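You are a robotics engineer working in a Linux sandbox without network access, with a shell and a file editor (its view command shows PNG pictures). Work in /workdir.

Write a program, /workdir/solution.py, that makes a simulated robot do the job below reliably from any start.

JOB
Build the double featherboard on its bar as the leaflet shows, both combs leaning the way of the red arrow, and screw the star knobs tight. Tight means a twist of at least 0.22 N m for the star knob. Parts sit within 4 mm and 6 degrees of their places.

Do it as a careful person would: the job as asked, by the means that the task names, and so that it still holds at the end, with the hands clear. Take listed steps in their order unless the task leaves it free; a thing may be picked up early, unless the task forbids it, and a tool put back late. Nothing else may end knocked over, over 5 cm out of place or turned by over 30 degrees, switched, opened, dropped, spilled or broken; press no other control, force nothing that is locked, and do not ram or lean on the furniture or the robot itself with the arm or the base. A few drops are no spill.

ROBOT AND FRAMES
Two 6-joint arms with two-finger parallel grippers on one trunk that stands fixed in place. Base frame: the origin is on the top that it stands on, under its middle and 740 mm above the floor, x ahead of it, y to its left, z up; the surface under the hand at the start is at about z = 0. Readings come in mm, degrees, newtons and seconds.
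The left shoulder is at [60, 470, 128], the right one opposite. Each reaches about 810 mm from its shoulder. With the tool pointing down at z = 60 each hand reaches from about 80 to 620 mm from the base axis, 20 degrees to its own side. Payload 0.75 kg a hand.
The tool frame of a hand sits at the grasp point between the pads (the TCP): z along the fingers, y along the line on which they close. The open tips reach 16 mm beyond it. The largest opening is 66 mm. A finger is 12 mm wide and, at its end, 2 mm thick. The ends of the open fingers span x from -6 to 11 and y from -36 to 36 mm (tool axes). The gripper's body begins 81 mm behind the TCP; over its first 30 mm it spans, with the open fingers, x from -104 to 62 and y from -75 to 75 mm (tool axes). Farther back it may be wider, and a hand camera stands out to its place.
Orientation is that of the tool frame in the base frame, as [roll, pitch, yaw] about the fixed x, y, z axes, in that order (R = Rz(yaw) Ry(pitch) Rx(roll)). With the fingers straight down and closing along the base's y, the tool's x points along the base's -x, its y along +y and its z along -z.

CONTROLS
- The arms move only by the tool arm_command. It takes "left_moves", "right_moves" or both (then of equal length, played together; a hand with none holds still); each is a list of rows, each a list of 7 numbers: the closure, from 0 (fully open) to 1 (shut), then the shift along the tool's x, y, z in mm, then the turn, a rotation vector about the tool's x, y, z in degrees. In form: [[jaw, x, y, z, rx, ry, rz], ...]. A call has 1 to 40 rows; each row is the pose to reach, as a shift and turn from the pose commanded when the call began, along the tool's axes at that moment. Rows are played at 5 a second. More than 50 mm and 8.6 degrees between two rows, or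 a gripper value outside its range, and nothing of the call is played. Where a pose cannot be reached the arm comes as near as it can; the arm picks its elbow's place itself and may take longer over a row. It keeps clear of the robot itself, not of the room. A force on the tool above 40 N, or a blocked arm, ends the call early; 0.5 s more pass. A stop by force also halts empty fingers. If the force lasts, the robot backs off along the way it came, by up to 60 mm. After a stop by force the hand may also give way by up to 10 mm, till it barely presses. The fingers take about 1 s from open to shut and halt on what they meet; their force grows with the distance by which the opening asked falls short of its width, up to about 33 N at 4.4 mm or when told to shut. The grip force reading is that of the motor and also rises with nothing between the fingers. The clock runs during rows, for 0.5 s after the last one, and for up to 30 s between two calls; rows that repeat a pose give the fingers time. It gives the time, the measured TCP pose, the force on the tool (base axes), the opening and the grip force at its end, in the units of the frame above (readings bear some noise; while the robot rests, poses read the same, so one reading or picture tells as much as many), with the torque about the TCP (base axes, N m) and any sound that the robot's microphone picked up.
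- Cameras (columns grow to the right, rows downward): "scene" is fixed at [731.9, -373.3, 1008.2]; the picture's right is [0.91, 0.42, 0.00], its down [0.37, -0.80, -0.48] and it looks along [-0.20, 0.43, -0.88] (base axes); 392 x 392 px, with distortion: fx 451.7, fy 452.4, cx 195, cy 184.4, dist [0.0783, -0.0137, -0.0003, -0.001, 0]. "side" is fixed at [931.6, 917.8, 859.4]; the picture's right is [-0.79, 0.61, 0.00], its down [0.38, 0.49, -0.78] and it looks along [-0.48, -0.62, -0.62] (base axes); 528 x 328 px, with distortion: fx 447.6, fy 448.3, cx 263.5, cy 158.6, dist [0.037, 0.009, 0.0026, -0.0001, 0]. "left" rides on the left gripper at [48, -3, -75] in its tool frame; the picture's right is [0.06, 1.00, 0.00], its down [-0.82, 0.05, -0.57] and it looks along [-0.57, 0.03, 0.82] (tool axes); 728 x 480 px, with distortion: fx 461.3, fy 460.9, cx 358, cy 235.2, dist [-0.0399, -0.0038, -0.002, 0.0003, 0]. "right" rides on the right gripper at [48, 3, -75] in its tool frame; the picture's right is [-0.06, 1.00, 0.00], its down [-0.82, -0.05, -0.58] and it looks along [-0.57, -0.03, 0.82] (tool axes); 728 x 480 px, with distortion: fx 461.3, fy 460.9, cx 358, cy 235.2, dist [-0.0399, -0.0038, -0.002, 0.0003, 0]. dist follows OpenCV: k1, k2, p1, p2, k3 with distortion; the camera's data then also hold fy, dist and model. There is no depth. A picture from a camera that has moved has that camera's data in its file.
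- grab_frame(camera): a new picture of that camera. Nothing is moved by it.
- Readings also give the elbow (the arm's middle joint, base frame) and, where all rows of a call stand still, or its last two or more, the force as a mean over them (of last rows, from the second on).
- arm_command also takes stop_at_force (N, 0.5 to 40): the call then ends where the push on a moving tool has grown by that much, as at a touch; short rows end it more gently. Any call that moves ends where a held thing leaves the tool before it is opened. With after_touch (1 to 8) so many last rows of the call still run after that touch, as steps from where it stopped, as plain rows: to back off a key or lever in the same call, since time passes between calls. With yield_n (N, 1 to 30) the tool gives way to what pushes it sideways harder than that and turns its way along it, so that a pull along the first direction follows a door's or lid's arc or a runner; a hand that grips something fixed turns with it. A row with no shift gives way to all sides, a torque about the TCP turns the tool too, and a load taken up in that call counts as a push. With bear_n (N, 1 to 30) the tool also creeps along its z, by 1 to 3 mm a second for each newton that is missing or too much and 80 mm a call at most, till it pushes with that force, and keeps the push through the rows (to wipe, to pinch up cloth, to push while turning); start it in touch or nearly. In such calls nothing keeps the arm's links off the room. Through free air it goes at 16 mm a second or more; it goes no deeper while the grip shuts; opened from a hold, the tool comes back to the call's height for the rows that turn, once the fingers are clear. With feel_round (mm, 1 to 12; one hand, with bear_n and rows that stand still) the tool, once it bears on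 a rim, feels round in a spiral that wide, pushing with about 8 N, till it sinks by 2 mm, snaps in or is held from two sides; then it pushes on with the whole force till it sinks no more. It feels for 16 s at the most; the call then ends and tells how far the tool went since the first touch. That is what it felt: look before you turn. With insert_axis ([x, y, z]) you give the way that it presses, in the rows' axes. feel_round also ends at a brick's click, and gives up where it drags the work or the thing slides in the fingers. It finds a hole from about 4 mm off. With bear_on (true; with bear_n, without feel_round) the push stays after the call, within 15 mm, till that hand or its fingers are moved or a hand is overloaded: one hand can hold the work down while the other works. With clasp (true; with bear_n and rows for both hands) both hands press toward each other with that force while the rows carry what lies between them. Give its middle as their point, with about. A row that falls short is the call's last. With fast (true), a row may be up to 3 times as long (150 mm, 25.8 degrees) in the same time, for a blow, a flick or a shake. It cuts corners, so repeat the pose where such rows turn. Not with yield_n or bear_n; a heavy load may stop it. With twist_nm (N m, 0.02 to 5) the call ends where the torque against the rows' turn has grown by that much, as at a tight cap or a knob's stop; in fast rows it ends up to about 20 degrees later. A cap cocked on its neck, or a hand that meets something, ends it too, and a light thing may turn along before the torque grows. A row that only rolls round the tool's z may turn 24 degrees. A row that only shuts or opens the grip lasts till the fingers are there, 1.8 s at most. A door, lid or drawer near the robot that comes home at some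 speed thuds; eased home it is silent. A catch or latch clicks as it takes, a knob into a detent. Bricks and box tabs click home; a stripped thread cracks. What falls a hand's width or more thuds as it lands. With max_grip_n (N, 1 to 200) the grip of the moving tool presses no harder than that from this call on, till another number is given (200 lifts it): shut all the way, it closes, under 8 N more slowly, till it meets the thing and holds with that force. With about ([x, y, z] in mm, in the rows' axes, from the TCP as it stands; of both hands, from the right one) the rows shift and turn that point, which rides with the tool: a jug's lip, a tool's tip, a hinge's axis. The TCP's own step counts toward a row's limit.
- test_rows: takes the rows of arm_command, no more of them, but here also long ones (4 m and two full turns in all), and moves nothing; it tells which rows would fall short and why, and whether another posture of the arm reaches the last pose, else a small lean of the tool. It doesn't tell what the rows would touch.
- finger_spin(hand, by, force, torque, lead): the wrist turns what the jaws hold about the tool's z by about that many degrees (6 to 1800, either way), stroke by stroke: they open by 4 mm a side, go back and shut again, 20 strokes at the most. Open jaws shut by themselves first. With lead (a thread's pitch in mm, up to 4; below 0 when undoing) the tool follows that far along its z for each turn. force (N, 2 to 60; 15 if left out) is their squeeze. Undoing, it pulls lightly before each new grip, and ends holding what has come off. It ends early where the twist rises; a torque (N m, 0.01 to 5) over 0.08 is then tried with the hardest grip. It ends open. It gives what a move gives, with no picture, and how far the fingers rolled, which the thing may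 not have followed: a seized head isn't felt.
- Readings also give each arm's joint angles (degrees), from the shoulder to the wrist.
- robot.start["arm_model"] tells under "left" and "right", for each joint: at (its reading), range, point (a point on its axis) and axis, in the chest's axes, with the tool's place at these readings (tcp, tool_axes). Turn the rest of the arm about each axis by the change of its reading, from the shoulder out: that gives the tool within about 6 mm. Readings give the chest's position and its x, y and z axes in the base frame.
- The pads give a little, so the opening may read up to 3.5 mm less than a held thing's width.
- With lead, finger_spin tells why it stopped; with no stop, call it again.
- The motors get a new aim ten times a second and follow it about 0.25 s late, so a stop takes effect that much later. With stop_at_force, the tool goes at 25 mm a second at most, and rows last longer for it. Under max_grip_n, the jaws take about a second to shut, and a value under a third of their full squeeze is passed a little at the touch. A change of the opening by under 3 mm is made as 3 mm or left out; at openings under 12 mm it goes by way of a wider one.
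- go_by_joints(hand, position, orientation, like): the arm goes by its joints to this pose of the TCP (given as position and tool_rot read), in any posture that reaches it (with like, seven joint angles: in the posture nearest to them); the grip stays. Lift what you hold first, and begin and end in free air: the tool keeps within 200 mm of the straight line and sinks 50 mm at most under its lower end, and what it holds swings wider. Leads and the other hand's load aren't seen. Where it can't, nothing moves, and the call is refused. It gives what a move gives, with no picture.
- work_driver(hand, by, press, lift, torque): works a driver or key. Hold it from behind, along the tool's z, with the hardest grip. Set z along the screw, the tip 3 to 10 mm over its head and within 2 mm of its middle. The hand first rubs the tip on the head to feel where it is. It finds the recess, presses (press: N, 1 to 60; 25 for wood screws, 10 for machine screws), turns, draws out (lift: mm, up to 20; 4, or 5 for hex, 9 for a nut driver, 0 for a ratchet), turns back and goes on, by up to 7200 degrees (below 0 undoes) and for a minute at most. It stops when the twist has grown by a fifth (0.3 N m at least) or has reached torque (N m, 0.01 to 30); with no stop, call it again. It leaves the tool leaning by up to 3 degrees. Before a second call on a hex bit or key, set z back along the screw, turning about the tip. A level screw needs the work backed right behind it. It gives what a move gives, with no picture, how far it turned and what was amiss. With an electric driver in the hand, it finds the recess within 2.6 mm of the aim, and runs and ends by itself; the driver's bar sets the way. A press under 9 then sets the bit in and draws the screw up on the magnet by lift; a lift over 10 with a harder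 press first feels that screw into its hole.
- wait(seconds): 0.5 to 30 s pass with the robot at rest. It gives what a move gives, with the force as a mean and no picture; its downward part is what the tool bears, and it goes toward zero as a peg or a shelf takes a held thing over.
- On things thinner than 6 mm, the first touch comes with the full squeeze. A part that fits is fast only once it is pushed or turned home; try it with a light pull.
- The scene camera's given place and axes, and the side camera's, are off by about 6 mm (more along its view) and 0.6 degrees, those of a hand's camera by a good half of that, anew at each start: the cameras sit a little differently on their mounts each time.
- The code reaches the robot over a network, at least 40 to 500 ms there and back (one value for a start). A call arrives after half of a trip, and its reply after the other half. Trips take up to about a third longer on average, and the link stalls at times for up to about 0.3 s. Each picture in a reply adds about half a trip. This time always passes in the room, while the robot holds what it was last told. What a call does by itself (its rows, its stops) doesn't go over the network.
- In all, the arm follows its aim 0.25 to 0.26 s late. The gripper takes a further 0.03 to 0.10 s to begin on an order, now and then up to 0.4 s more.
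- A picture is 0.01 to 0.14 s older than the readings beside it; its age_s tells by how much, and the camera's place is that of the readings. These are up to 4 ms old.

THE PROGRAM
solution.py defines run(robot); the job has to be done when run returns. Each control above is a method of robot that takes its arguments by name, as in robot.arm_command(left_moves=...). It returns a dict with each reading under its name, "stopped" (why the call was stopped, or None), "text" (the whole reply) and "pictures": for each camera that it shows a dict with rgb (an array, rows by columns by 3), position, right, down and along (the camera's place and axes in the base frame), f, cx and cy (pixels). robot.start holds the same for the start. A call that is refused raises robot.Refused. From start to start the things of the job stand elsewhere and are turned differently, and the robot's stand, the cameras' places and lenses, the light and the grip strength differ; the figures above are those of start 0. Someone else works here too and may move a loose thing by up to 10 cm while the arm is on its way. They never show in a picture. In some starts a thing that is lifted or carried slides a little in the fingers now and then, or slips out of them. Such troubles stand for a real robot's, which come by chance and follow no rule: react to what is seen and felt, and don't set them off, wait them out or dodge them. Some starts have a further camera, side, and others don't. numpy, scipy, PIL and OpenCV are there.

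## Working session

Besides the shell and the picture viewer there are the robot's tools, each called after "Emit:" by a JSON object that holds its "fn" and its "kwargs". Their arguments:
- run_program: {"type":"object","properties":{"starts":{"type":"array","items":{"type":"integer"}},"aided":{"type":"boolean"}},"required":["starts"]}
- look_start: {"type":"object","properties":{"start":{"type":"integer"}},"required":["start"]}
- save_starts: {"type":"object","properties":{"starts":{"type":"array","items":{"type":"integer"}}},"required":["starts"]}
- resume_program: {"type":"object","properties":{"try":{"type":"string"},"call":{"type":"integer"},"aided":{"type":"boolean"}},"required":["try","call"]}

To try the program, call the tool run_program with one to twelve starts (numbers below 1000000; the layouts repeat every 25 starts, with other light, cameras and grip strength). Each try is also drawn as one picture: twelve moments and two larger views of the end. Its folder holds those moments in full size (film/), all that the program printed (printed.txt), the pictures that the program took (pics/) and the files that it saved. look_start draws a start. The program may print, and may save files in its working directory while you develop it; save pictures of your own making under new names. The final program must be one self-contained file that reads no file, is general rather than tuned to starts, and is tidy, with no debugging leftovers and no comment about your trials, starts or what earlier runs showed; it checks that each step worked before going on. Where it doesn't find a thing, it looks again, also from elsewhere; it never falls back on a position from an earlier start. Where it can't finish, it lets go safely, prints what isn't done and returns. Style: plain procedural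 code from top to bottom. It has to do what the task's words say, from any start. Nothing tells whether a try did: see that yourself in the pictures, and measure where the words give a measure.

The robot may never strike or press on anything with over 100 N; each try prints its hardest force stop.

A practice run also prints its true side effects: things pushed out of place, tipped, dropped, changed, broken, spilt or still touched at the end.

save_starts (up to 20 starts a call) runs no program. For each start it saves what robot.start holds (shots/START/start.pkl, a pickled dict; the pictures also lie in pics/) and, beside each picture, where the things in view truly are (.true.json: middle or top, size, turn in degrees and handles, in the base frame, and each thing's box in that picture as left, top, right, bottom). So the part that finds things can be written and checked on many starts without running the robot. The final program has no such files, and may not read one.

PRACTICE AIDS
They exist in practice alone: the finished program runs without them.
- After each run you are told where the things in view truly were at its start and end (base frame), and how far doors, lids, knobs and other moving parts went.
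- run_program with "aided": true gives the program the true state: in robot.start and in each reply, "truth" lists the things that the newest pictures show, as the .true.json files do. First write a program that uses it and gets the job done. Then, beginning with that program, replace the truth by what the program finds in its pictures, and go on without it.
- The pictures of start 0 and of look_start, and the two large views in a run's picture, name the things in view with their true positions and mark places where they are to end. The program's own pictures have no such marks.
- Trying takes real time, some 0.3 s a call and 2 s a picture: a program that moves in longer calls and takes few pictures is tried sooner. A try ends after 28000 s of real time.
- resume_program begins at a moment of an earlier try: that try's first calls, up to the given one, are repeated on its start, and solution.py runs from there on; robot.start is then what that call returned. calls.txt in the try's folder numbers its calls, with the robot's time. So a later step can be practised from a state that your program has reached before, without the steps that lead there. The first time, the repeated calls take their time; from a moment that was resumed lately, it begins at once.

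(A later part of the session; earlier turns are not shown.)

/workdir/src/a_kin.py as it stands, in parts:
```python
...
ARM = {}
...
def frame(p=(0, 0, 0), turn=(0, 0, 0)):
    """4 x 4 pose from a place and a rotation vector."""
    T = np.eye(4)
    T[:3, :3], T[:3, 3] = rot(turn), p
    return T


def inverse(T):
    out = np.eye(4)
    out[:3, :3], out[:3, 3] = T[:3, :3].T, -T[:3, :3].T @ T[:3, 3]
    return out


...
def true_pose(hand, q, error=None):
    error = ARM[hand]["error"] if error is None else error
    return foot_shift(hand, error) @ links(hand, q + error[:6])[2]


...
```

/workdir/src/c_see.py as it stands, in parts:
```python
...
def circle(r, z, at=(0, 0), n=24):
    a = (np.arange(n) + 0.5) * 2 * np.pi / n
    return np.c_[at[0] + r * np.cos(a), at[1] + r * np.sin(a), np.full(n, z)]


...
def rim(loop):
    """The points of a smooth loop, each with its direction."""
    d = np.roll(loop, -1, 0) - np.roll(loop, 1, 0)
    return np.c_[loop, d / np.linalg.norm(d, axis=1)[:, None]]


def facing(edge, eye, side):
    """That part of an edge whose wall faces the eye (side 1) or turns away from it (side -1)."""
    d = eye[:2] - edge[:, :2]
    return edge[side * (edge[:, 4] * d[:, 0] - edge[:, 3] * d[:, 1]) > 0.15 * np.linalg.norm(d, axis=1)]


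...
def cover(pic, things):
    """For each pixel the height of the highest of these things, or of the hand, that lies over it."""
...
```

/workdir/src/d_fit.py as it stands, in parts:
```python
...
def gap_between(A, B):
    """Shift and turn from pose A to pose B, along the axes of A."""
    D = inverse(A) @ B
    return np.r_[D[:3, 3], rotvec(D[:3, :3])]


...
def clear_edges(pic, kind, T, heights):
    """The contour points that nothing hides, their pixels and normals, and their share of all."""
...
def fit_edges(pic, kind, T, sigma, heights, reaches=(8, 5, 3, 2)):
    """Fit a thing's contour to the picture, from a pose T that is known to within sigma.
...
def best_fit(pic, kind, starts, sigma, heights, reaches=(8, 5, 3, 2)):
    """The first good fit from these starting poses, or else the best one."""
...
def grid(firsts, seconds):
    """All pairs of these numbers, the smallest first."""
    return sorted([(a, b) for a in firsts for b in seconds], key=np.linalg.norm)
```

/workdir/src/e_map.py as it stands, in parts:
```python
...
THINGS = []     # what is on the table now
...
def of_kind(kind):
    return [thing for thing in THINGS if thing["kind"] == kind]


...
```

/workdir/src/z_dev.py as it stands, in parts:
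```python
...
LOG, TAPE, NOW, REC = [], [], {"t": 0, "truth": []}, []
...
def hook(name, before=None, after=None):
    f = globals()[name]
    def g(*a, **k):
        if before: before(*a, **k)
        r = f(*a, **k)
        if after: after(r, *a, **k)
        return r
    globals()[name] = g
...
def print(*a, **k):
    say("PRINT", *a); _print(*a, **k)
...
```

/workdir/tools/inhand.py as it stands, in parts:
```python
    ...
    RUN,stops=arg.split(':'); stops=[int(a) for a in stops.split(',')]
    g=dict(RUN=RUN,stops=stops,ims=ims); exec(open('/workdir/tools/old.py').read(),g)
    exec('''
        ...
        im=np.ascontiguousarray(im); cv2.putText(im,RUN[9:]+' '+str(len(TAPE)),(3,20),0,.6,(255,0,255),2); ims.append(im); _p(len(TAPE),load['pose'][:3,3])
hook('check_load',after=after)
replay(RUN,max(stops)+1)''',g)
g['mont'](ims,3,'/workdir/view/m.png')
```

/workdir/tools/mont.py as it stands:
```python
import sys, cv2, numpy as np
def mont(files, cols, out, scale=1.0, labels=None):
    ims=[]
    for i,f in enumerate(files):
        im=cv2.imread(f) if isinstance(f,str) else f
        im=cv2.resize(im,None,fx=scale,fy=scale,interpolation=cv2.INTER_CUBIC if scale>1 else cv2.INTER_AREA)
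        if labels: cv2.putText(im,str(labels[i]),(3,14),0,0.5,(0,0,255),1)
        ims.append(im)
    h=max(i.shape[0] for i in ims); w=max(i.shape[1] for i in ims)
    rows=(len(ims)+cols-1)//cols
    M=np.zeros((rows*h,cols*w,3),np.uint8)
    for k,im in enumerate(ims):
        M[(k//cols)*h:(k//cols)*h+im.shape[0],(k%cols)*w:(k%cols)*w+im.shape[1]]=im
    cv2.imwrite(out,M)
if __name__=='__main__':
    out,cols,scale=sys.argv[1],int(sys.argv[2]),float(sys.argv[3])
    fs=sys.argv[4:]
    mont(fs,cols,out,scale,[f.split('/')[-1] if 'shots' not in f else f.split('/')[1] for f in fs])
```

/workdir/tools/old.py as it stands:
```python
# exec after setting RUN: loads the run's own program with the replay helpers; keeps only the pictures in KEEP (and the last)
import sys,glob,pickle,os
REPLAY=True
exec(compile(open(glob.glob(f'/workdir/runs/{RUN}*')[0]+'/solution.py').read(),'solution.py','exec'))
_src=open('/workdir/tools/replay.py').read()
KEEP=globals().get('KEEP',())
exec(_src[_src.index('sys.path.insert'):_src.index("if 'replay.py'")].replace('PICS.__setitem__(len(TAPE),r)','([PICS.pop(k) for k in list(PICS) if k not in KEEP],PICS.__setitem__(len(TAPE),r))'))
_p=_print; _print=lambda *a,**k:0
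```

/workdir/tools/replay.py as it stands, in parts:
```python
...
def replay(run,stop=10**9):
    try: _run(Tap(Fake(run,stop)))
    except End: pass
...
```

```bash
cd /workdir; awk '/PLAN washer/{f=1} f' runs/031_start12*/log.txt | cut -c1-260 | head -90
```

```text
 710.0 #347 PLAN washer left lean 25 cost 2.11 at [538.83 358.55  19.25] to [45.  0. 73.] 
 720.9 #351    look l wa f1.00 u0
 735.1 #362   close_in miss [-0.29  0.48 -0.42] offset [-1.    0.63 -2.08] [-1.7  1.2  0.1]
 737.3 #363   shut 22.2 32.9 [-1.9  1.   0.2]
 740.5 #366    look l 
 740.5 #366   load [-0.18  0.3   0.3   0.08 -0.17  0.  ] ['f0.92'] 1 f0.92 w 22.2 in bar [262.59 -74.94  33.68] tilt [ 0.38 -0.19] truth [530.0, 356.0, 44.0] yaw 90.0 tilt 0 z [43.0, 46.0]
 748.9 #370    look l co* f0.98 u2
 748.9 #370   load [-0.09 -0.02  0.06  0.02  0.15  0.  ] ['f0.98'] 1 f0.98 w 22.2 in bar [ 44.41  -1.49 112.56] tilt [-0.16 -0.27] truth [456.0, 137.0, 123.0] yaw 60.0 tilt 0 z [121.0, 124.0]
 754.6 #375    look l co* f0.98 u0
 754.6 #375   load [ 0.   -0.01 -0.03  0.06 -0.03  0.  ] ['f0.93'] 1 f0.93 w 22.2 in bar [44.95  0.09 96.02] tilt [-0.13 -0.07] truth [454.0, 138.0, 106.0] yaw 60.0 tilt 0 z [105.0, 108.0]
 754.6 #375   tip [0.05 0.15 0.  ] 2 f0.84
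 763.9 #383    look l 
 763.9 #383   load [-0.24  0.03  0.17 -0.03  0.2   0.  ] ['f0.96'] 1 f0.96 w 22.2 in bar [46.17 -0.45 75.16] tilt [-0.05  0.15] truth [455.0, 140.0, 85.0] yaw 60.0 tilt 0 z [83.0, 86.0]
 763.9 #383   studs [-0.71  1.27 -1.49] [-0.3 -0.2  6. ] [-0.6 -0.2  2.6] [ 0.7 -0.4 -0.8] [ 0.9 -0.6 -4.7] [-0.4 -0.1  0.9]
 765.8 #384   down [ 0.84 -1.07  0.69] [-0.9  0.4  1.9]
 772.2 #389    look l co* f1.00 u42 | wa* f0.63 c- u47 X
 772.2 #389   visit washer [464.58 142.97  72.36]
 779.9 #392    look l co* f1.00 u0 | ba f0.90 u1 | kn f0.95 u5 | wa* f0.92 u9
 779.9 #392   visited True [464.35 142.88  73.05] truth [455.0, 139.0, 74.0] yaw 68.0 tilt 0 z [73.0, 76.0] [['load']]
 779.9 #392 FITTED washer [44.86  0.38 64.31] -135.21 truth [455.0, 139.0, 74.0] yaw 68.0 tilt 0 z [73.0, 76.0]
 779.9 #392 PLAN washer right lean 53 cost 9.17 at [ 541.47 -162.29   18.93] to [-45.   0.  73.] 
 811.0 #398    look r wa f0.99 u2
 825.8 #410   close_in miss [ 0.5  -0.38  0.2 ] offset [-1.47  0.77 -1.98] [ 0.7 -0.2  0.8]
 828.0 #411   shut 22.2 32.5 [ 0.  -0.5  1.6]
 831.2 #414    look r 
 831.2 #414   load [ 4.17 -2.46  0.44 -1.03  6.82 -0.03] ['f0.53', 'f0.61'] 35 f0.96 w 22.2 in bar [-256.38  -75.97   32.47] tilt [-6.39 -2.86] truth [530.0, -165.0, 43.0] yaw 90.0 tilt 0 z [41.0, 44.0]
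 852.9 #420    look r co* f0.96 u1 | kn f0.87 u7 | wa* f0.91 u3
 852.9 #420   load [10.01 -1.35 -0.17 -0.41  0.26  0.  ] ['f0.74', 'f0.63'] 35 f0.86 w 22.2 in bar [-37.76  -5.33 112.32] tilt [-0.01  0.23] truth [446.0, 49.0, 119.0] yaw 30.0 tilt 7 z [116.0, 122.0]
 858.9 #425    look r co* f0.94 u7 | kn f0.91 u9 | wa* f0.78 u6
 858.9 #425   load [ 4.65  0.14  0.57 -0.72 -0.56  0.  ] ['f0.60', 'f0.61'] 7 f0.91 w 22.2 in bar [-40.27  -2.77  99.51] tilt [ 0.36 -1.15] truth [440.0, 43.0, 105.0] yaw 30.0 tilt 7 z [102.0, 109.0]
 858.9 #425   tip [-1.37  0.9   0.  ] 2 f0.91
 868.8 #433    look r co* f0.89 u2 | kn f0.91 u6
 868.8 #433   load [ 0.44  0.33 -0.08 -0.7   0.13  0.  ] ['f0.93'] 1 f0.93 w 22.2 in bar [-44.03  -0.1   75.03] tilt [-0.19 -0.64] truth [436.0, 37.0, 82.0] yaw 30.0 tilt 7 z [78.0, 85.0]
 868.8 #433   studs [ 0.9  -2.09 -5.31] [-0.3  0.3  9.8] [1.  0.6 5.2] [ 1.6  1.7 -1. ] [ 0.3  0.3 -4.9] [-0.8  0.2  3.4]
 877.6 #436   down [ 1.88 -3.29  2.59] [-1.7 -1.3  5.5]
 883.6 #441    look r co* f0.86 u7 | co* f0.82 u1 | kn f0.88 u5 | wa* f0.51 c- X
 883.6 #441   visit washer [464.2   51.64  72.3 ]
 920.6 #447    look l co* f0.93 u5 | wa* f0.94 u6 | wa* f0.27 c- X
 927.3 #450    look l co* f0.96 u2 | ba f0.94 u1 | wa* f0.96 u2 | wa* f0.23 c- X
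 964.1 #457    look r co* f0.99 u4 | wa* f0.27 c- X | wa* f0.95 u3
 999.2 #464    look l co* f0.96 u2 | kn f0.95 u2 | wa* f0.45 c- X
 999.2 #464   visited False [464.2   51.64  72.3 ] truth [438.0, 38.0, 74.0] yaw 32.0 tilt 0 z [72.0, 76.0] [['load']]
 999.2 #464 NOTFITTED peg [-259.3   -76.11    0.24] -90.28 
 999.2 #464 PRINT Trouble: a washer does not sit in its place
 999.2 #464   visit washer [464.07  51.61  72.29]
1006.2 #467    look l co* f0.95 u1 | wa* f0.92 u2 | wa* f0.20 c- X
1013.0 #470    look l co* f0.95 u1 | ba f0.92 u1 | wa* f0.95 u1 | wa* f0.24 c- X
1049.8 #477    look r co* f0.99 u1 | wa* f0.27 c- X | wa* f0.94 u1
1084.7 #484    look l co* f0.93 u1 | kn f0.95 u3 | wa* f0.24 c- X
1084.7 #484   visited False [464.07  51.61  72.29] truth [438.0, 38.0, 74.0] yaw 32.0 tilt 0 z [72.0, 76.0] [['load']]
1084.7 #484 NOTFITTED peg [-259.33  -76.08    0.28] -90.29 
1099.0 #487   add_from washer (array([ 674., -235.,    9.]), 0)
1099.0 #487   visit washer [ 684.94 -230.54    9.  ]
1115.6 #491    look r wa c+ f0.37 X
1121.3 #494    look r wa c+ f0.31 X
1128.1 #497    look r wa c+ f0.34 X
1128.1 #497   visited False [ 684.94 -230.54    9.  ] truth [438.0, 38.0, 74.0] yaw 32.0 tilt 0 z [72.0, 76.0] [['load'], ['wa', 'c+', 'f0.37', 'X']]
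1145.8 #500   add_from washer None
1145.8 #500   sweep washer
1162.0 #504    look r 
1162.0 #504   add_from washer (array([ 666., -235.,    9.]), 0)
1162.0 #504   add_from washer (array([ 658., -235.,   19.]), 0)
1194.7 #510    look l co* f0.90 u2
1194.7 #510   add_from washer (array([ 668., -233.,    9.]), 0)
1194.7 #510 PLAN washer right lean 53 cost 9.17 at [ 669.01 -231.8     8.98] to [-45.  -0.  73.] 
1226.3 #516    look r wa f0.17 c+ f0.35 X
1226.3 #516   visit washer [ 669.01 -231.8     8.98]
1238.7 #520    look r wa f0.37 c+ f0.37 X
1244.4 #523    look r wa f0.36 c+ f0.32 X
1251.2 #526    look r wa f0.44 c+ f0.42 X
1251.2 #526   visited False [ 669.01 -231.8     8.98] truth [438.0, 38.0, 74.0] yaw 32.0 tilt 0 z [72.0, 76.0] [['load'], ['wa', 'c+', 'f0.41', 'X']]
1267.4 #529   add_from washer (array([ 668., -234.,    9.]), 0)
1267.4 #529   visit washer [ 678.19 -230.15    9.  ]
1283.6 #533    look r wa c+ f0.31 X
1289.2 #536    look r wa c+ f0.33 X
1295.9 #539    look r wa c+ f0.41 X
1295.9 #539   visited False [ 678.19 -230.15    9.  ] truth [438.0, 38.0, 74.0] yaw 32.0 tilt 0 z [72.0, 76.0] [['load'], ['wa', 'c+', 'f0.45', 'X']]
1313.0 #542   add_from washer None
1313.0 #542   sweep washer
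1328.9 #546    look r 
1328.9 #546   add_from washer (array([ 667., -236.,    9.]), 0)
1328.9 #546   add_from washer (array([ 658., -235.,   19.]), 0)
1361.3 #552    look l co* f0.90 u1
1361.3 #552   add_from washer (array([ 667., -234.,    9.]), 0)
1361.3 #552 PLAN washer right lean 53 cost 9.16 at [ 669.53 -231.51    8.98] to [-45.   0.  73.] 
1392.9 #558    look r wa f0.22 c+ f0.35 X
1392.9 #558   visit washer [ 669.53 -231.51    8.98]
1405.5 #562    look r wa f0.36 c+ f0.35 X
1411.1 #565    look r wa f0.43 c+ f0.34 X
1417.8 #568    look r wa f0.41 c+ f0.40 X
```

```bash
cd /workdir; cat tools/replay.py | head -40; cat > tools/grabload.py <<'EOF'
# grabload.py RUN: in-hand samples of a run -> /tmp/load_RUN.pkl
import sys
RUN=sys.argv[1]; exec(open('/workdir/tools/old.py').read())
OUT=[]
def bef(robot,h): NOW['prev']=ARM[h]['load']['pose'].copy()
def pk(robot,plan): NOW['grip']=plan['grip']
def aft(pic,robot,h):
    load=ARM[h]['load']
    d={k:v for k,v in pic.items() if k not in('rgb','smooth','colours','view')}
    OUT.append(dict(run=RUN,call=len(TAPE),hand=h,kind=load['kind'],prev=NOW['prev'],pose=load['pose'].copy(),grip=NOW['grip'],tool=true_pose(h,pic['view']['q']),pic=d,
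        png=cv2.imencode('.png',pic['rgb'])[1],things=[dict(kind=t['kind'],pose=t['pose'].copy()) for t in THINGS],truth=NOW['truth']))
hook('check_load',bef,aft); hook('pick_up',pk)
try: replay(RUN,int(sys.argv[2]) if len(sys.argv)>2 else 10**6)
except Exception as e: _p('ERR',repr(e))
pickle.dump(OUT,open(f'/tmp/load_{RUN}.pkl','wb')); _p(RUN,len(OUT))
EOF
export OMP_NUM_THREADS=1; (for r in "031_start12 445" "031_start9 420" "031_start4 360" "031_start6 430" "031_start10 340" "031_start13 390"; do timeout 280 python3 tools/grabload.py $r; done > /tmp/g1.txt 2>&1 &) ; for r in "031_start16 500" "031_start7 440" "031_start8 450" "031_start11 370" "031_start14 380" "031_start15 360"; do timeout 280 python3 tools/grabload.py $r; done; cat /tmp/g1.txt
```

```text
# replay a taped run through the present code; stops at call N (argv[2]) or where the calls differ
import sys,glob,pickle,os
REPLAY=True
for _f in sorted(glob.glob('/workdir/src/[a-w]_*.py'))+['/workdir/src/z_dev.py']: exec(compile(open(_f).read(),_f,'exec'))
sys.path.insert(0,'/workdir/tools')
from mont import mont
class End(BaseException): pass
class Fake:
    class Refused(Exception): pass
    def __init__(s,run,stop):
        s.start,s.T=pickle.load(open(glob.glob(f'/workdir/runs/{run}*/tape.pkl')[0],'rb')); s.k=0; s.stop=stop
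    def __getattr__(s,name):
        def call(**k):
            if s.k>=min(s.stop,len(s.T)): raise End()
            n,a,o=s.T[s.k]
            if n!=name or sorted(a)!=sorted(k): _print('diverged at',s.k+1,n,name); raise End()
            s.k+=1
            return dict(o,pictures={c:dict(p,rgb=cv2.imdecode(p['rgb'],1)) for c,p in o['pictures'].items()})
        return call
PICS={}
hook('hand_picture',after=lambda r,*a:PICS.__setitem__(len(TAPE),r))
def replay(run,stop=10**9):
    try: _run(Tap(Fake(run,stop)))
    except End: pass
def draw(pic,things,s=1,col=(0,255,0),im=None):
    if im is None: im=cv2.resize(pic['rgb'][:,:,::-1],None,fx=s,fy=s,interpolation=cv2.INTER_CUBIC)
    for t in things:
        for x,y in clear_edges(pic,t['kind'],t['pose'],cover(pic,others(t)))[1]: cv2.circle(im,(int((x+.5)*s),int((y+.5)*s)),1,col,-1)
    return im
if 'replay.py' in sys.argv[0]:
    replay(sys.argv[1],int(sys.argv[2]) if len(sys.argv)>2 else 10**9)
    _print('\n'.join(l[:220] for l in LOG[-int(sys.argv[3]) if len(sys.argv)>3 else -12:]))
031_start16 35
031_start7 27
031_start8 27
031_start11 25
031_start14 26
031_start15 24
031_start12 29
031_start9 25
031_start4 24
031_start6 26
031_start10 24
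```

```bash
cd /workdir; cat > tools/loadlib.py <<'EOF'
import glob,pickle,sys
for _f in sorted(glob.glob('/workdir/src/[a-w]_*.py')): exec(compile(open(_f).read(),_f,'exec'))
sys.path.insert(0,'/workdir/tools')
from mont import mont
np.set_printoptions(precision=1,suppress=True,linewidth=200)
def samples(pat='*',kind=None):
    for f in sorted(glob.glob(f'/tmp/load_{pat}.pkl')):
        for s in pickle.load(open(f,'rb')):
            if kind in (None,s['kind']):
                rgb=cv2.imdecode(s['png'],1); s['pic']=dict(s['pic'],rgb=rgb,smooth=cv2.GaussianBlur(rgb.astype(np.float32),(0,0),0.7))
                THINGS[:]=s['things']; s['lean']=round(np.degrees(np.arccos(-s['grip'][2,2])))
                yield s
EOF
sleep 45; cat > /tmp/t1.py <<'EOF'
exec(open('/workdir/tools/loadlib.py').read())
for s in samples():
    pic=s['pic']; T=s['tool']@s['pose']; hts=cover(dict(pic,fingers=pic['fingers'][:2]),of_kind('bar'))
    c=clear_edges(pic,s['kind'],T,hts); f=fit_edges(pic,s['kind'],T,[3,1,3,1,5,1.5],hts,(2,))
    g=gap_between(inverse(s['grip']),s['pose'])
    if s['kind']=='washer' and s['lean']>35 or np.abs(g/[3,1.5,3,2,5,2]).max()>1 or not f or f['share']<.75:
        print(s['run'][9:],s['call'],s['kind'],s['lean'],g,'clear %.2f %d'%(c[3],len(c[0])),'share %.2f'%(f['share'] if f else -1),'margin %.1f'%pic['margin'])
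EOF
OMP_NUM_THREADS=1 python3 /tmp/t1.py
```

```text
10 137 spacer 25 [-1.   1.3 -0.9  0.4  0.3 -0. ] clear 0.71 40 share 0.75 margin 1.4
10 141 spacer 25 [-1.   1.4 -0.9  0.8  0.2 -0. ] clear 0.71 40 share 0.75 margin 1.4
10 146 spacer 25 [-1.   1.4 -0.9  0.8  0.3 -0. ] clear 0.71 40 share 0.75 margin 1.4
10 154 spacer 25 [-1.1  1.3 -0.9  0.8  0.2 -0. ] clear 0.66 37 share 0.73 margin 1.4
11 97 comb 30 [ 1.2  0.2 -2.6 -0.  -1.5  0.5] clear 0.83 98 share 0.57 margin 1.9
11 143 spacer 25 [ 0.   0.   0.6  0.3  0.3 -0. ] clear 0.71 40 share 0.74 margin 1.7
11 148 spacer 25 [ 0.1  0.   0.6  0.3  0.3 -0. ] clear 0.71 40 share 0.74 margin 1.7
11 156 spacer 25 [ 0.  -0.   0.7  0.4  0.2 -0. ] clear 0.66 37 share 0.74 margin 1.7
12 117 comb 5 [ 3.1 -0.2  1.2  0.6 -0.6 -0.1] clear 0.81 95 share 0.79 margin 2.0
12 162 spacer 20 [ 1.8  0.3  0.7  0.2 -0.1 -0. ] clear 0.68 38 share 0.75 margin 1.6
12 170 spacer 20 [ 1.8  0.3  0.7  0.2 -0.1 -0. ] clear 0.62 35 share 0.74 margin 1.6
12 414 washer 53 [ 4.  -2.5  0.7 -1.   6.5 -0. ] clear 0.53 31 share 0.85 margin 1.5
12 420 washer 53 [14.  -3.8 -0.6 -1.4  6.8 -0. ] clear 0.69 40 share 0.80 margin 1.5
12 425 washer 53 [18.6 -3.7 -0.6 -2.2  6.2  0. ] clear 0.71 41 share 0.91 margin 1.4
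12 433 washer 53 [19.1 -3.4 -0.7 -2.9  6.4  0.1] clear 0.31 18 share 0.95 margin 1.3
13 183 spacer 35 [-3.1  1.4  0.2  0.6  0.2 -0. ] clear 0.70 40 share 0.85 margin 1.6
13 187 spacer 35 [-3.1  1.3  0.   0.5  0.4 -0. ] clear 0.70 40 share 0.83 margin 1.6
13 273 comb 40 [-1.7  0.9 -1.3 -0.2  2.3 -0.2] clear 0.92 108 share 0.72 margin 1.5
13 364 washer 30 [-1.   1.1 -4.7  0.1 -0.2  0. ] clear 0.57 33 share 0.79 margin 1.4
13 372 washer 30 [-1.3  1.2 -4.6  0.2  0.   0. ] clear 0.22 13 share 0.84 margin 1.4
14 370 washer 30 [-1.8  0.5  0.2 -0.5  0.3  0. ] clear 0.19 11 share -1.00 margin 1.3
16 352 washer 50 [-3.5  1.4 -1.  -0.  -0.3 -0. ] clear 0.52 30 share 0.94 margin 1.5
16 356 washer 50 [-5.3  1.4 -0.7 -0.  -0.  -0. ] clear 0.50 29 share 0.98 margin 1.5
16 361 washer 50 [-5.4  1.4 -0.7  0.1 -0.1 -0. ] clear 0.52 30 share 0.96 margin 1.4
16 376 washer 50 [-5.1  1.3 -0.7 -0.1  0.6 -0. ] clear 0.52 30 share 0.97 margin 1.4
16 391 washer 50 [-5.3  1.3 -0.6 -0.1  1.6 -0. ] clear 0.52 30 share 0.98 margin 1.3
16 406 washer 50 [-4.9  1.3 -0.7  0.   1.5 -0. ] clear 0.52 30 share 0.97 margin 1.3
16 421 washer 50 [-5.   1.3 -0.7  0.1  1.7 -0. ] clear 0.52 30 share 0.96 margin 1.3
16 436 washer 50 [-5.1  1.3 -0.7  0.1  1.8 -0. ] clear 0.52 30 share 0.99 margin 1.3
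16 446 washer 50 [10.   1.3  4.6 -2.   5.5  0. ] clear 0.62 36 share 0.60 margin 1.3
16 452 washer 50 [11.   1.2  7.9 -5.4  3.8  0.2] clear 0.64 37 share 0.77 margin 1.3
16 467 washer 50 [17.2  1.1 11.  -8.5  1.7  0.4] clear 0.76 44 share 0.84 margin 1.3
16 482 washer 50 [ 23.    1.4  12.4 -11.7   1.5   0.5] clear 0.76 44 share 0.76 margin 1.3
16 497 washer 50 [ 15.6   0.8  16.6 -14.5  -0.6   0.7] clear 0.78 45 share 0.88 margin 1.3
4 236 comb 40 [-0.4  0.   0.7  0.3 -0.   0.2] clear 0.88 104 share 0.74 margin 1.6
4 243 comb 40 [-0.3  0.   0.6  0.5  0.   0.2] clear 0.88 104 share 0.75 margin 1.6
4 328 washer 25 [-0.9 -0.  -0.8 -0.7 -0.7 -0. ] clear 0.55 32 share 0.72 margin 1.6
6 160 comb 25 [-2.2  0.3 -1.2  0.7  3.6 -0.4] clear 0.85 100 share 0.64 margin 1.5
6 244 spacer 25 [-2.5  1.   0.   0.3  1.1 -0. ] clear 0.70 39 share 0.75 margin 1.7
6 248 spacer 25 [-3.   1.  -4.3  0.4  3.8  0. ] clear 0.73 41 share 0.75 margin 1.7
6 253 spacer 25 [-3.1  1.  -4.1  0.4  3.9  0. ] clear 0.73 41 share 0.75 margin 1.7
6 261 spacer 25 [-3.   1.  -4.2  0.3  3.4  0. ] clear 0.68 38 share 0.76 margin 1.7
7 144 spacer 25 [-0.5  0.7  0.3  0.   0.6 -0. ] clear 0.70 39 share 0.73 margin 1.6
7 148 spacer 25 [-0.5  0.7  0.3  0.1  0.6 -0. ] clear 0.70 39 share 0.72 margin 1.6
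7 153 spacer 25 [-0.5  0.7  0.3  0.1  0.6 -0. ] clear 0.70 39 share 0.72 margin 1.6
7 161 spacer 25 [-0.5  0.7  0.3 -0.1  0.4 -0. ] clear 0.64 36 share 0.73 margin 1.6
7 408 washer 30 [-3.6  0.3 -1.4 -0.2  0.9  0. ] clear 0.53 31 share 0.98 margin 1.5
7 412 washer 30 [-3.5  0.3 -1.4 -0.2  0.3  0. ] clear 0.53 31 share 0.95 margin 1.5
7 417 washer 30 [-3.5  0.4 -1.3 -0.2  0.6  0. ] clear 0.53 31 share 0.99 margin 1.4
7 425 washer 30 [-3.4  0.3 -1.4 -0.4  0.6  0. ] clear 0.28 16 share 0.99 margin 1.4
8 145 comb 25 [ 2.5  0.9 -1.3  0.8 -2.6  0.1] clear 0.83 98 share 0.63 margin 1.7
8 275 comb 0 [-2.  -0.8  3.1  0.4 -0.1 -0. ] clear 0.81 95 share 0.85 margin 1.6
8 278 comb 0 [-2.1 -0.8  3.1  0.5 -0.  -0. ] clear 0.81 95 share 0.85 margin 1.6
9 289 comb 15 [ 2.5 -0.4 -0.4  1.6 -3.6 -0.1] clear 0.83 98 share 0.70 margin 1.5
9 377 washer 56 [ 0.8  0.  -0.2  0.2  4.1  0. ] clear 0.57 33 share 0.92 margin 1.4
9 381 washer 56 [ 1.1  0.1 -0.3  0.3  4.1 -0. ] clear 0.57 33 share 0.92 margin 1.4
9 386 washer 56 [ 0.7  0.1 -0.1  0.4  4.  -0. ] clear 0.57 33 share 0.90 margin 1.4
9 394 washer 56 [ 0.5  0.1 -0.   0.3  4.  -0. ] clear 0.22 13 share 0.97 margin 1.3
```

```bash
cd /workdir; cat > /tmp/t2.py <<'EOF'
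exec(open('/workdir/tools/loadlib.py').read())
want={'12':(414,420,433),'16':(352,446),'13':(364,372),'14':(370,),'9':(377,)}; ims=[]
for s in samples(kind='washer'):
    if s['call'] not in want.get(s['run'][9:],()): continue
    pic=s['pic']; hts=cover(dict(pic,fingers=pic['fingers'][:2]),of_kind('bar'))
    k=2; im=cv2.resize(pic['rgb'][:,:,::-1],None,fx=k,fy=k,interpolation=cv2.INTER_CUBIC)
    m=cv2.resize(np.uint8(hts>900),None,fx=k,fy=k); cv2.drawContours(im,cv2.findContours(m,cv2.RETR_LIST,cv2.CHAIN_APPROX_NONE)[0],-1,(255,0,0),1)
    for P,col in ((s['prev'],(0,0,255)),(s['pose'],(0,255,0))):
        for x,y in clear_edges(pic,'washer',s['tool']@P,hts)[1]: cv2.circle(im,(int((x+.5)*k),int((y+.5)*k)),1,col,-1)
    im=np.ascontiguousarray(im[200:500,520:920]); cv2.putText(im,'%s %d L%d'%(s['run'][9:],s['call'],s['lean']),(3,20),0,.6,(255,0,255),2); ims.append(im)
mont(ims,3,'/workdir/view/m.png')
EOF
OMP_NUM_THREADS=1 python3 /tmp/t2.py
```

```text
(no output)
```

View /workdir/view/m.png

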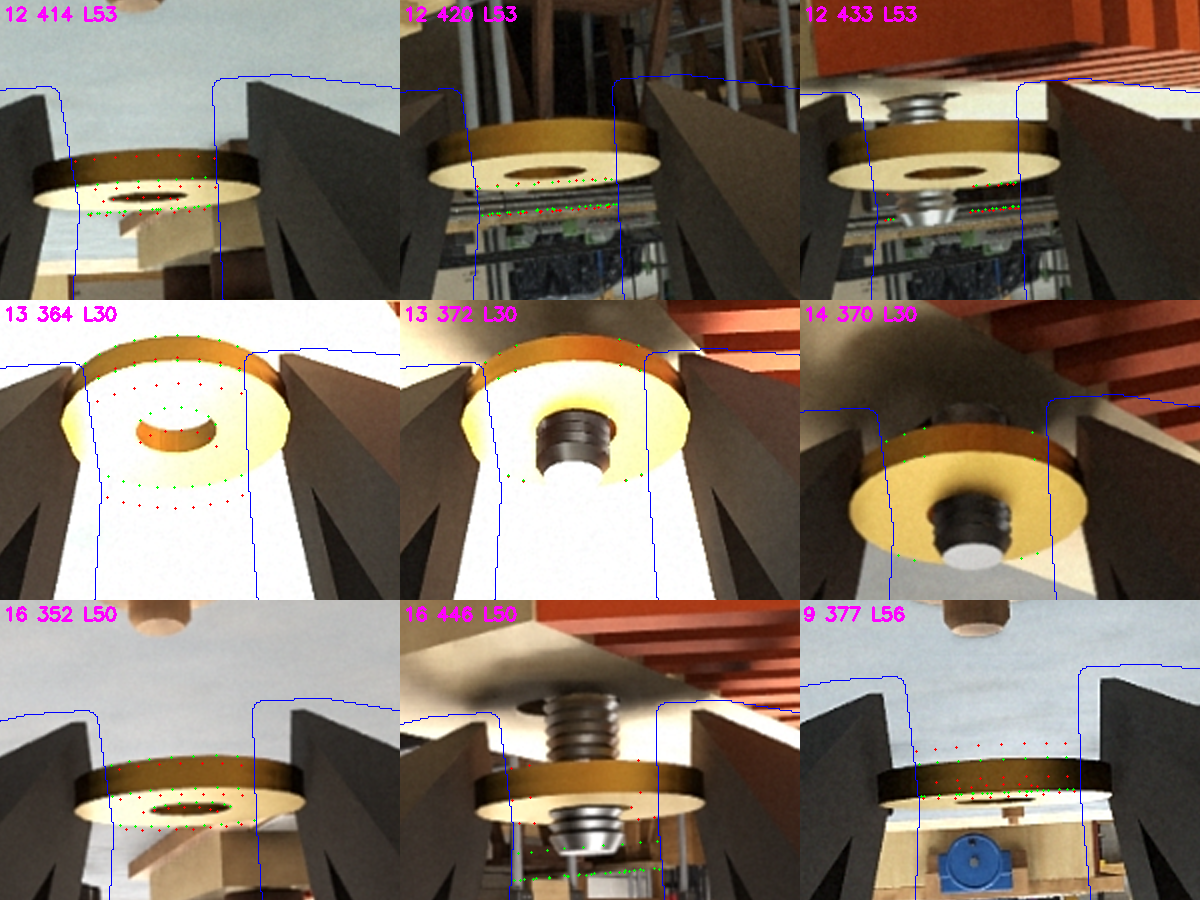

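```bash
cd /workdir; cat > /tmp/t3.py <<'EOF'
exec(open('/workdir/tools/loadlib.py').read())
_c=contour
def contour(kind,eye):
    if kind=='washer':
        return np.vstack([rim(circle(12, 3, n=36)),facing(rim(circle(12, 0, n=36)), eye, 1), rim(circle(4.3, 3, n=16))])
    return _c(kind,eye)
ims=[];last=None
for s in samples(kind=sys.argv[1]):
    pic=s['pic']; hts=cover(dict(pic,fingers=[]),of_kind('bar'))
    N=inverse(s['grip']); key=(s['run'],s['hand'])
    prior=N if key!=last else P; last=key
    starts = [s['tool'] @ frame((x, 0, z)) @ prior for x, z in grid(range(-9, 10, 3), range(-6, 7, 3))]
    f=best_fit(pic,s['kind'],starts,[3,1,3,1,5,1.5],hts)
    P=inverse(s['tool'])@f['pose'] if f['share']>.5 else prior
    print(s['run'][9:],s['call'],s['lean'],gap_between(N,s['pose']),gap_between(N,P),'share %.2f hits %d'%(f['share'],f['hits']))
EOF
OMP_NUM_THREADS=1 python3 /tmp/t3.py washer
```

```text
10 273 25 [-1.3  1.1  1.4 -0.3  0.3  0. ] [-1.   1.1  1.2 -0.3  0.   0. ] share 0.96 hits 64
10 277 25 [-1.4  1.1  1.4 -0.2  0.3  0. ] [-1.   1.1  1.2 -0.2 -0.   0. ] share 0.94 hits 63
10 282 25 [-1.3  1.1  1.4 -0.3  0.3  0. ] [-1.   1.1  1.2 -0.3  0.   0. ] share 0.94 hits 62
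10 291 25 [-1.4  1.1  1.4 -0.3  0.3  0. ] [-1.   1.1  1.1 -0.2 -0.   0. ] share 0.96 hits 46
10 321 30 [-1.2  1.2  0.2  0.3  0.4 -0. ] [-1.7  1.3  0.5  0.2  0.6 -0. ] share 0.97 hits 65
10 325 30 [-1.4  1.3  0.4  0.1  0.2 -0. ] [-1.8  1.3  0.7  0.1  0.5 -0. ] share 0.97 hits 64
10 330 30 [-1.4  1.3  0.6  0.2  0.3 -0. ] [-1.8  1.3  0.8  0.1  0.5 -0. ] share 0.97 hits 64
10 338 30 [-1.5  1.3  0.6  0.1  0.3 -0. ] [-1.8  1.3  0.8  0.   0.4 -0. ] share 0.96 hits 46
11 278 20 [-0.  -0.1  0.7 -0.2  0.2  0. ] [-0.  -0.1  0.7 -0.2  0.1 -0. ] share 0.98 hits 64
11 282 20 [-0.  -0.1  0.8 -0.2  0.2  0. ] [ 0.  -0.1  0.7 -0.2  0.1 -0. ] share 0.94 hits 61
11 287 20 [-0.1 -0.1  0.8 -0.1  0.2  0. ] [ 0.  -0.1  0.8 -0.1  0.2 -0. ] share 0.96 hits 63
11 302 20 [-0.1 -0.1  0.8 -0.2  0.3 -0. ] [ 0.  -0.1  0.7 -0.2  0.2 -0. ] share 0.97 hits 63
11 310 20 [-0.4 -0.1  1.1 -0.2  0.6 -0. ] [-0.  -0.1  0.7 -0.2  0.3 -0. ] share 0.96 hits 46
11 340 25 [-0.7 -0.7  0.3  0.1  0.2 -0. ] [-1.1 -0.7  0.5  0.   0.4 -0. ] share 0.97 hits 64
11 344 25 [-0.8 -0.7  0.5 -0.2  0.1  0. ] [-1.2 -0.7  0.7 -0.2  0.3  0. ] share 0.97 hits 64
11 349 25 [-1.  -0.6  0.8 -0.2  0.   0. ] [-1.2 -0.6  1.  -0.2  0.2  0. ] share 0.94 hits 62
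11 359 25 [-1.4 -0.7  1.  -0.3  0.6 -0. ] [-1.2 -0.6  1.  -0.2  0.3  0. ] share 0.91 hits 40
12 366 25 [-0.7  0.3  0.6  0.1  0.1 -0. ] [-0.5  0.3  0.5  0.  -0.1  0. ] share 0.92 hits 60
12 370 25 [-0.8  0.3  0.7  0.1  0.2  0. ] [-0.5  0.3  0.5  0.1 -0.   0. ] share 0.96 hits 63
12 375 25 [-0.8  0.3  0.6  0.2  0.2  0. ] [-0.5  0.3  0.4  0.1 -0.1  0. ] share 0.92 hits 60
12 383 25 [-1.   0.3  0.8  0.1  0.4  0. ] [-0.5  0.3  0.4  0.2 -0.   0. ] share 0.92 hits 44
12 414 53 [ 4.  -2.5  0.7 -1.   6.5 -0. ] [-2.2  1.1 -0.  -0.2 -0.3 -0. ] share 0.97 hits 62
12 420 53 [14.  -3.8 -0.6 -1.4  6.8 -0. ] [-4.6  1.1 -2.4 -1.3 -0.2 -0. ] share 0.97 hits 64
12 425 53 [18.6 -3.7 -0.6 -2.2  6.2  0. ] [-4.4  1.  -2.6 -1.3 -0.3 -0. ] share 0.96 hits 64
12 433 53 [19.1 -3.4 -0.7 -2.9  6.4  0.1] [-4.4  1.  -2.5 -1.3 -0.2 -0. ] share 0.95 hits 45
13 310 20 [-0.7  0.7 -1.1 -0.   0.   0. ] [-1.   0.8 -0.9  0.   0.2 -0. ] share 0.97 hits 64
13 314 20 [-0.8  0.8 -1.1  0.2 -0.1  0. ] [-0.7  0.7 -1.2  0.2 -0.2 -0. ] share 0.94 hits 62
13 319 20 [-0.8  0.7 -1.1  0.4 -0.1 -0. ] [-0.7  0.7 -1.2  0.3 -0.3 -0. ] share 0.95 hits 63
13 327 20 [-0.8  0.7 -1.2  0.1 -0.1 -0. ] [-0.7  0.7 -1.2  0.1 -0.2 -0. ] share 0.97 hits 46
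13 355 30 [-2.3  1.2 -1.1 -0.1  0.7  0. ] [-2.1  1.2 -1.2 -0.1  0.6  0. ] share 0.98 hits 65
13 359 30 [-1.4  1.1 -1.7 -0.  -0.1  0. ] [-2.2  1.2 -1.2 -0.1  0.3  0. ] share 0.84 hits 56
13 364 30 [-1.   1.1 -4.7  0.1 -0.2  0. ] [-1.7  1.2 -4.3  0.   0.3 -0. ] share 0.82 hits 55
13 372 30 [-1.3  1.2 -4.6  0.2  0.   0. ] [-1.6  1.2 -4.3  0.   0.2 -0. ] share 0.84 hits 36
14 306 20 [ 0.1  0.7 -0.4  0.3  0.1 -0. ] [-0.1  0.7 -0.2  0.4  0.3 -0. ] share 0.92 hits 60
14 310 20 [ 0.   0.7 -0.3  0.3  0.3 -0. ] [-0.1  0.7 -0.1  0.4  0.3 -0. ] share 0.90 hits 59
14 315 20 [ 0.1  0.7 -0.3  0.3  0.2 -0. ] [-0.   0.7 -0.2  0.4  0.2 -0. ] share 0.92 hits 60
14 323 20 [-0.1  0.7 -0.1  0.4  0.4 -0. ] [-0.2  0.7 -0.1  0.5  0.3 -0. ] share 0.94 hits 44
14 350 30 [-1.8  0.5  0.  -0.5  0.4  0. ] [-2.   0.5  0.2 -0.5  0.5 -0. ] share 0.98 hits 65
14 354 30 [-1.8  0.5  0.2 -0.6  0.2  0. ] [-2.1  0.5  0.3 -0.6  0.4  0. ] share 0.98 hits 65
14 359 30 [-1.8  0.5  0.2 -0.5  0.3  0. ] [-2.2  0.6  0.4 -0.6  0.5  0. ] share 0.98 hits 65
14 370 30 [-1.8  0.5  0.2 -0.5  0.3  0. ] [-2.2  0.6  0.4 -0.6  0.7 -0. ] share 0.96 hits 42
15 289 20 [-1.8  0.2  0.1  0.1  0.6 -0. ] [-1.7  0.2  0.1 -0.   0.6 -0. ] share 0.91 hits 60
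15 293 20 [-2.   0.2  0.4  0.2  0.7 -0. ] [-1.8  0.2  0.2  0.1  0.5 -0. ] share 0.95 hits 63
15 298 20 [-2.   0.2  0.4  0.2  0.6 -0. ] [-1.8  0.2  0.2  0.2  0.4 -0. ] share 0.95 hits 63
15 306 20 [-2.   0.2  0.5  0.4  0.6 -0. ] [-1.8  0.2  0.2  0.1  0.3 -0. ] share 0.86 hits 40
15 333 25 [-1.8  0.6  1.2 -0.3  0.3  0. ] [-1.7  0.6  1.2 -0.4  0.3  0. ] share 0.99 hits 65
15 337 25 [-2.   0.6  1.5 -0.3  0.7 -0. ] [-1.7  0.6  1.2 -0.4  0.4 -0. ] share 0.98 hits 64
15 342 25 [-1.9  0.6  1.4 -0.3  0.6 -0. ] [-1.6  0.6  1.2 -0.4  0.4 -0. ] share 0.98 hits 64
15 350 25 [-2.2  0.6  1.6 -0.4  0.9 -0. ] [-1.7  0.6  1.2 -0.4  0.4  0. ] share 0.94 hits 44
16 301 20 [-1.3  0.4  0.3 -0.2  0.2  0. ] [-1.2  0.4  0.2 -0.2  0.1 -0. ] share 0.95 hits 63
16 305 20 [-1.   0.4  0.1 -0.4  0.   0. ] [-1.1  0.4  0.2 -0.1 -0.   0. ] share 0.93 hits 62
16 310 20 [-1.2  0.4  0.2 -0.3  0.1  0. ] [-1.1  0.4  0.2 -0.2  0.   0. ] share 0.93 hits 62
16 321 20 [-1.2  0.4  0.3 -0.3  0.2  0. ] [-1.   0.4  0.1 -0.1 -0.   0. ] share 0.91 hits 44
16 352 50 [-3.5  1.4 -1.  -0.  -0.3 -0. ] [-3.2  1.4 -1.1 -0.1 -0.3 -0. ] share 0.96 hits 64
16 356 50 [-5.3  1.4 -0.7 -0.  -0.  -0. ] [-3.6  1.3 -1.  -0.1 -0.3  0. ] share 0.95 hits 63
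16 361 50 [-5.4  1.4 -0.7  0.1 -0.1 -0. ] [-3.6  1.3 -1.  -0.  -0.4  0. ] share 0.95 hits 63
16 376 50 [-5.1  1.3 -0.7 -0.1  0.6 -0. ] [-3.6  1.3 -1.   0.   0.4  0. ] share 0.96 hits 64
16 391 50 [-5.3  1.3 -0.6 -0.1  1.6 -0. ] [-3.5  1.3 -0.9  0.1  1.4  0. ] share 0.97 hits 64
16 406 50 [-4.9  1.3 -0.7  0.   1.5 -0. ] [-3.6  1.2 -0.9  0.1  1.4  0. ] share 0.96 hits 64
16 421 50 [-5.   1.3 -0.7  0.1  1.7 -0. ] [-3.7  1.2 -0.9  0.1  1.6  0. ] share 0.95 hits 63
16 436 50 [-5.1  1.3 -0.7  0.1  1.8 -0. ] [-3.6  1.2 -1.   0.1  1.6  0. ] share 0.98 hits 65
16 446 50 [10.   1.3  4.6 -2.   5.5  0. ] [-3.3  1.2 -1.   0.2  1.6  0. ] share 0.98 hits 39
16 452 50 [11.   1.2  7.9 -5.4  3.8  0.2] [-3.8  1.2 -1.   0.1  1.7  0. ] share 0.96 hits 64
16 467 50 [17.2  1.1 11.  -8.5  1.7  0.4] [-3.8  1.2 -1.   0.1  1.7  0. ] share 0.47 hits 31
16 482 50 [ 23.    1.4  12.4 -11.7   1.5   0.5] [ 2.1  1.5  6.4  1.5  4.6 -0. ] share 0.62 hits 41
16 497 50 [ 15.6   0.8  16.6 -14.5  -0.6   0.7] [ 7.4  1.8 13.4  2.3  3.6 -0.1] share 0.58 hits 38
4 275 25 [-0.7  0.8  0.4  0.2  0.3 -0. ] [-1.   0.8  0.6  0.2  0.4 -0. ] share 0.94 hits 61
4 279 25 [-0.7  0.8  0.5  0.2  0.4 -0. ] [-1.   0.8  0.6  0.2  0.5 -0. ] share 0.95 hits 62
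4 284 25 [-0.7  0.8  0.4  0.1  0.4 -0. ] [-1.   0.8  0.6  0.2  0.5 -0. ] share 0.92 hits 60
4 292 25 [-1.2  0.8  0.8  0.3  0.7 -0. ] [-1.   0.8  0.6  0.2  0.5 -0. ] share 0.92 hits 57
4 324 25 [-1.4  0.1 -0.5 -0.1  0.2  0. ] [-1.8  0.2 -0.2 -0.1  0.5 -0. ] share 0.96 hits 64
4 328 25 [-0.9 -0.  -0.8 -0.7 -0.7 -0. ] [-1.9  0.1 -0.1 -0.5  0.3  0. ] share 0.80 hits 53
4 333 25 [-0.9  0.  -0.8 -1.  -0.4 -0. ] [-1.8  0.1 -0.1 -0.8  0.4  0. ] share 0.86 hits 57
4 344 25 [-1.7  0.2 -0.4 -0.2  0.5 -0. ] [-2.1  0.1 -0.  -0.5  0.7 -0. ] share 0.86 hits 39
6 333 25 [-2.2  0.5  0.7 -0.1  0.7  0. ] [-2.1  0.5  0.6 -0.2  0.6 -0. ] share 0.95 hits 62
6 337 25 [-2.1  0.5 -2.1  0.1  0.2 -0. ] [-2.   0.5 -2.1  0.   0.1 -0. ] share 0.94 hits 61
6 342 25 [-2.1  0.5 -2.1  0.1  0.2 -0. ] [-2.1  0.5 -2.1  0.1  0.2 -0. ] share 0.93 hits 61
6 357 25 [-2.1  0.5 -2.1  0.1  0.3 -0. ] [-2.   0.5 -2.1  0.   0.3 -0. ] share 0.94 hits 61
6 365 25 [-2.1  0.5 -2.1  0.1  0.3 -0. ] [-2.1  0.5 -2.1  0.1  0.2 -0. ] share 0.91 hits 43
6 391 25 [-1.   0.9  1.4 -0.6 -0.1  0. ] [-1.2  0.9  1.5 -0.6  0.1 -0. ] share 0.98 hits 65
6 395 25 [-1.1  0.9  1.4 -0.6  0.3 -0. ] [-1.1  0.9  1.3 -0.6  0.2 -0. ] share 0.96 hits 64
6 400 25 [-1.   0.9  1.3 -0.5  0.2 -0. ] [-1.   0.9  1.3 -0.5  0.2 -0. ] share 0.94 hits 63
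6 408 25 [-1.4  0.9  1.5 -0.4  0.5 -0. ] [-1.1  0.9  1.3 -0.4  0.2 -0. ] share 0.96 hits 46
7 361 25 [-1.6  0.7  0.6  0.1  0.2 -0. ] [-1.5  0.7  0.5  0.2  0.1 -0. ] share 0.99 hits 65
7 365 25 [-1.8  0.7  0.8  0.2  0.4  0. ] [-1.5  0.6  0.5  0.2  0.1  0. ] share 0.97 hits 63
7 370 25 [-1.7  0.7  0.7  0.2  0.3 -0. ] [-1.5  0.6  0.5  0.2  0.1  0. ] share 0.96 hits 63
7 378 25 [-2.   0.7  0.9  0.1  0.5  0. ] [-1.6  0.7  0.6  0.2  0.2  0. ] share 0.97 hits 44
7 408 30 [-3.6  0.3 -1.4 -0.2  0.9  0. ] [-3.8  0.3 -1.3 -0.2  1.   0. ] share 0.96 hits 64
7 412 30 [-3.5  0.3 -1.4 -0.2  0.3  0. ] [-4.   0.4 -1.  -0.2  0.7 -0. ] share 0.92 hits 61
7 417 30 [-3.5  0.4 -1.3 -0.2  0.6  0. ] [-4.   0.4 -1.  -0.2  1.  -0. ] share 0.97 hits 64
7 425 30 [-3.4  0.3 -1.4 -0.4  0.6  0. ] [-4.   0.3 -1.1 -0.3  0.9  0. ] share 0.97 hits 47
8 355 25 [-1.5 -0.8 -0.   0.3  0.2 -0. ] [-1.9 -0.8  0.2  0.2  0.4 -0. ] share 0.97 hits 63
8 359 25 [-2.  -0.8  0.3  0.2  0.6 -0. ] [-2.  -0.8  0.3  0.2  0.5  0. ] share 0.95 hits 62
8 364 25 [-1.6 -0.8  0.   0.3  0.2 -0. ] [-1.9 -0.8  0.2  0.3  0.4 -0. ] share 0.96 hits 63
8 379 25 [-1.7 -0.8  0.   0.1  0.4 -0. ] [-1.9 -0.8  0.2  0.2  0.5 -0. ] share 0.95 hits 62
8 387 25 [-1.9 -0.8  0.2  0.2  0.4 -0. ] [-2.  -0.8  0.2  0.2  0.5 -0. ] share 0.97 hits 45
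8 418 25 [-0.9 -0.8  0.2 -0.7  0.4  0. ] [-1.5 -0.8  0.6 -0.8  0.8 -0. ] share 0.94 hits 62
8 422 25 [-1.  -0.8  0.2 -0.7  0.3  0. ] [-1.7 -0.8  0.7 -0.8  0.7  0. ] share 0.95 hits 62
8 427 25 [-1.1 -0.8  0.2 -0.8  0.3  0. ] [-1.7 -0.8  0.6 -0.8  0.7  0. ] share 0.95 hits 62
8 435 25 [-1.6 -0.8  0.5 -0.9  0.5  0. ] [-1.8 -0.8  0.7 -0.9  0.7  0. ] share 0.94 hits 40
9 329 25 [-2.   0.6  0.6  0.2  0.5 -0. ] [-2.   0.6  0.6  0.3  0.5 -0. ] share 0.93 hits 61
9 333 25 [-2.   0.7  0.6  0.3  0.6 -0. ] [-2.1  0.7  0.6  0.3  0.5 -0. ] share 0.95 hits 62
9 338 25 [-2.3  0.7  0.8  0.3  0.8 -0. ] [-2.1  0.7  0.6  0.3  0.6  0. ] share 0.95 hits 62
9 346 25 [-2.4  0.7  0.8  0.3  0.9 -0. ] [-2.1  0.7  0.6  0.2  0.6  0. ] share 0.97 hits 44
9 377 56 [ 0.8  0.  -0.2  0.2  4.1  0. ] [ 1.1 -0.7  3.2 -0.3  2.   0. ] share 0.91 hits 60
9 381 56 [ 1.1  0.1 -0.3  0.3  4.1 -0. ] [-0.1 -0.1  0.7  0.2 -0.3 -0. ] share 0.97 hits 64
9 386 56 [ 0.7  0.1 -0.1  0.4  4.  -0. ] [-0.1 -0.1  0.8  0.2 -0.3 -0. ] share 0.96 hits 64
9 394 56 [ 0.5  0.1 -0.   0.3  4.  -0. ] [-0.1 -0.1  0.8  0.2 -0.3  0. ] share 0.97 hits 42
```

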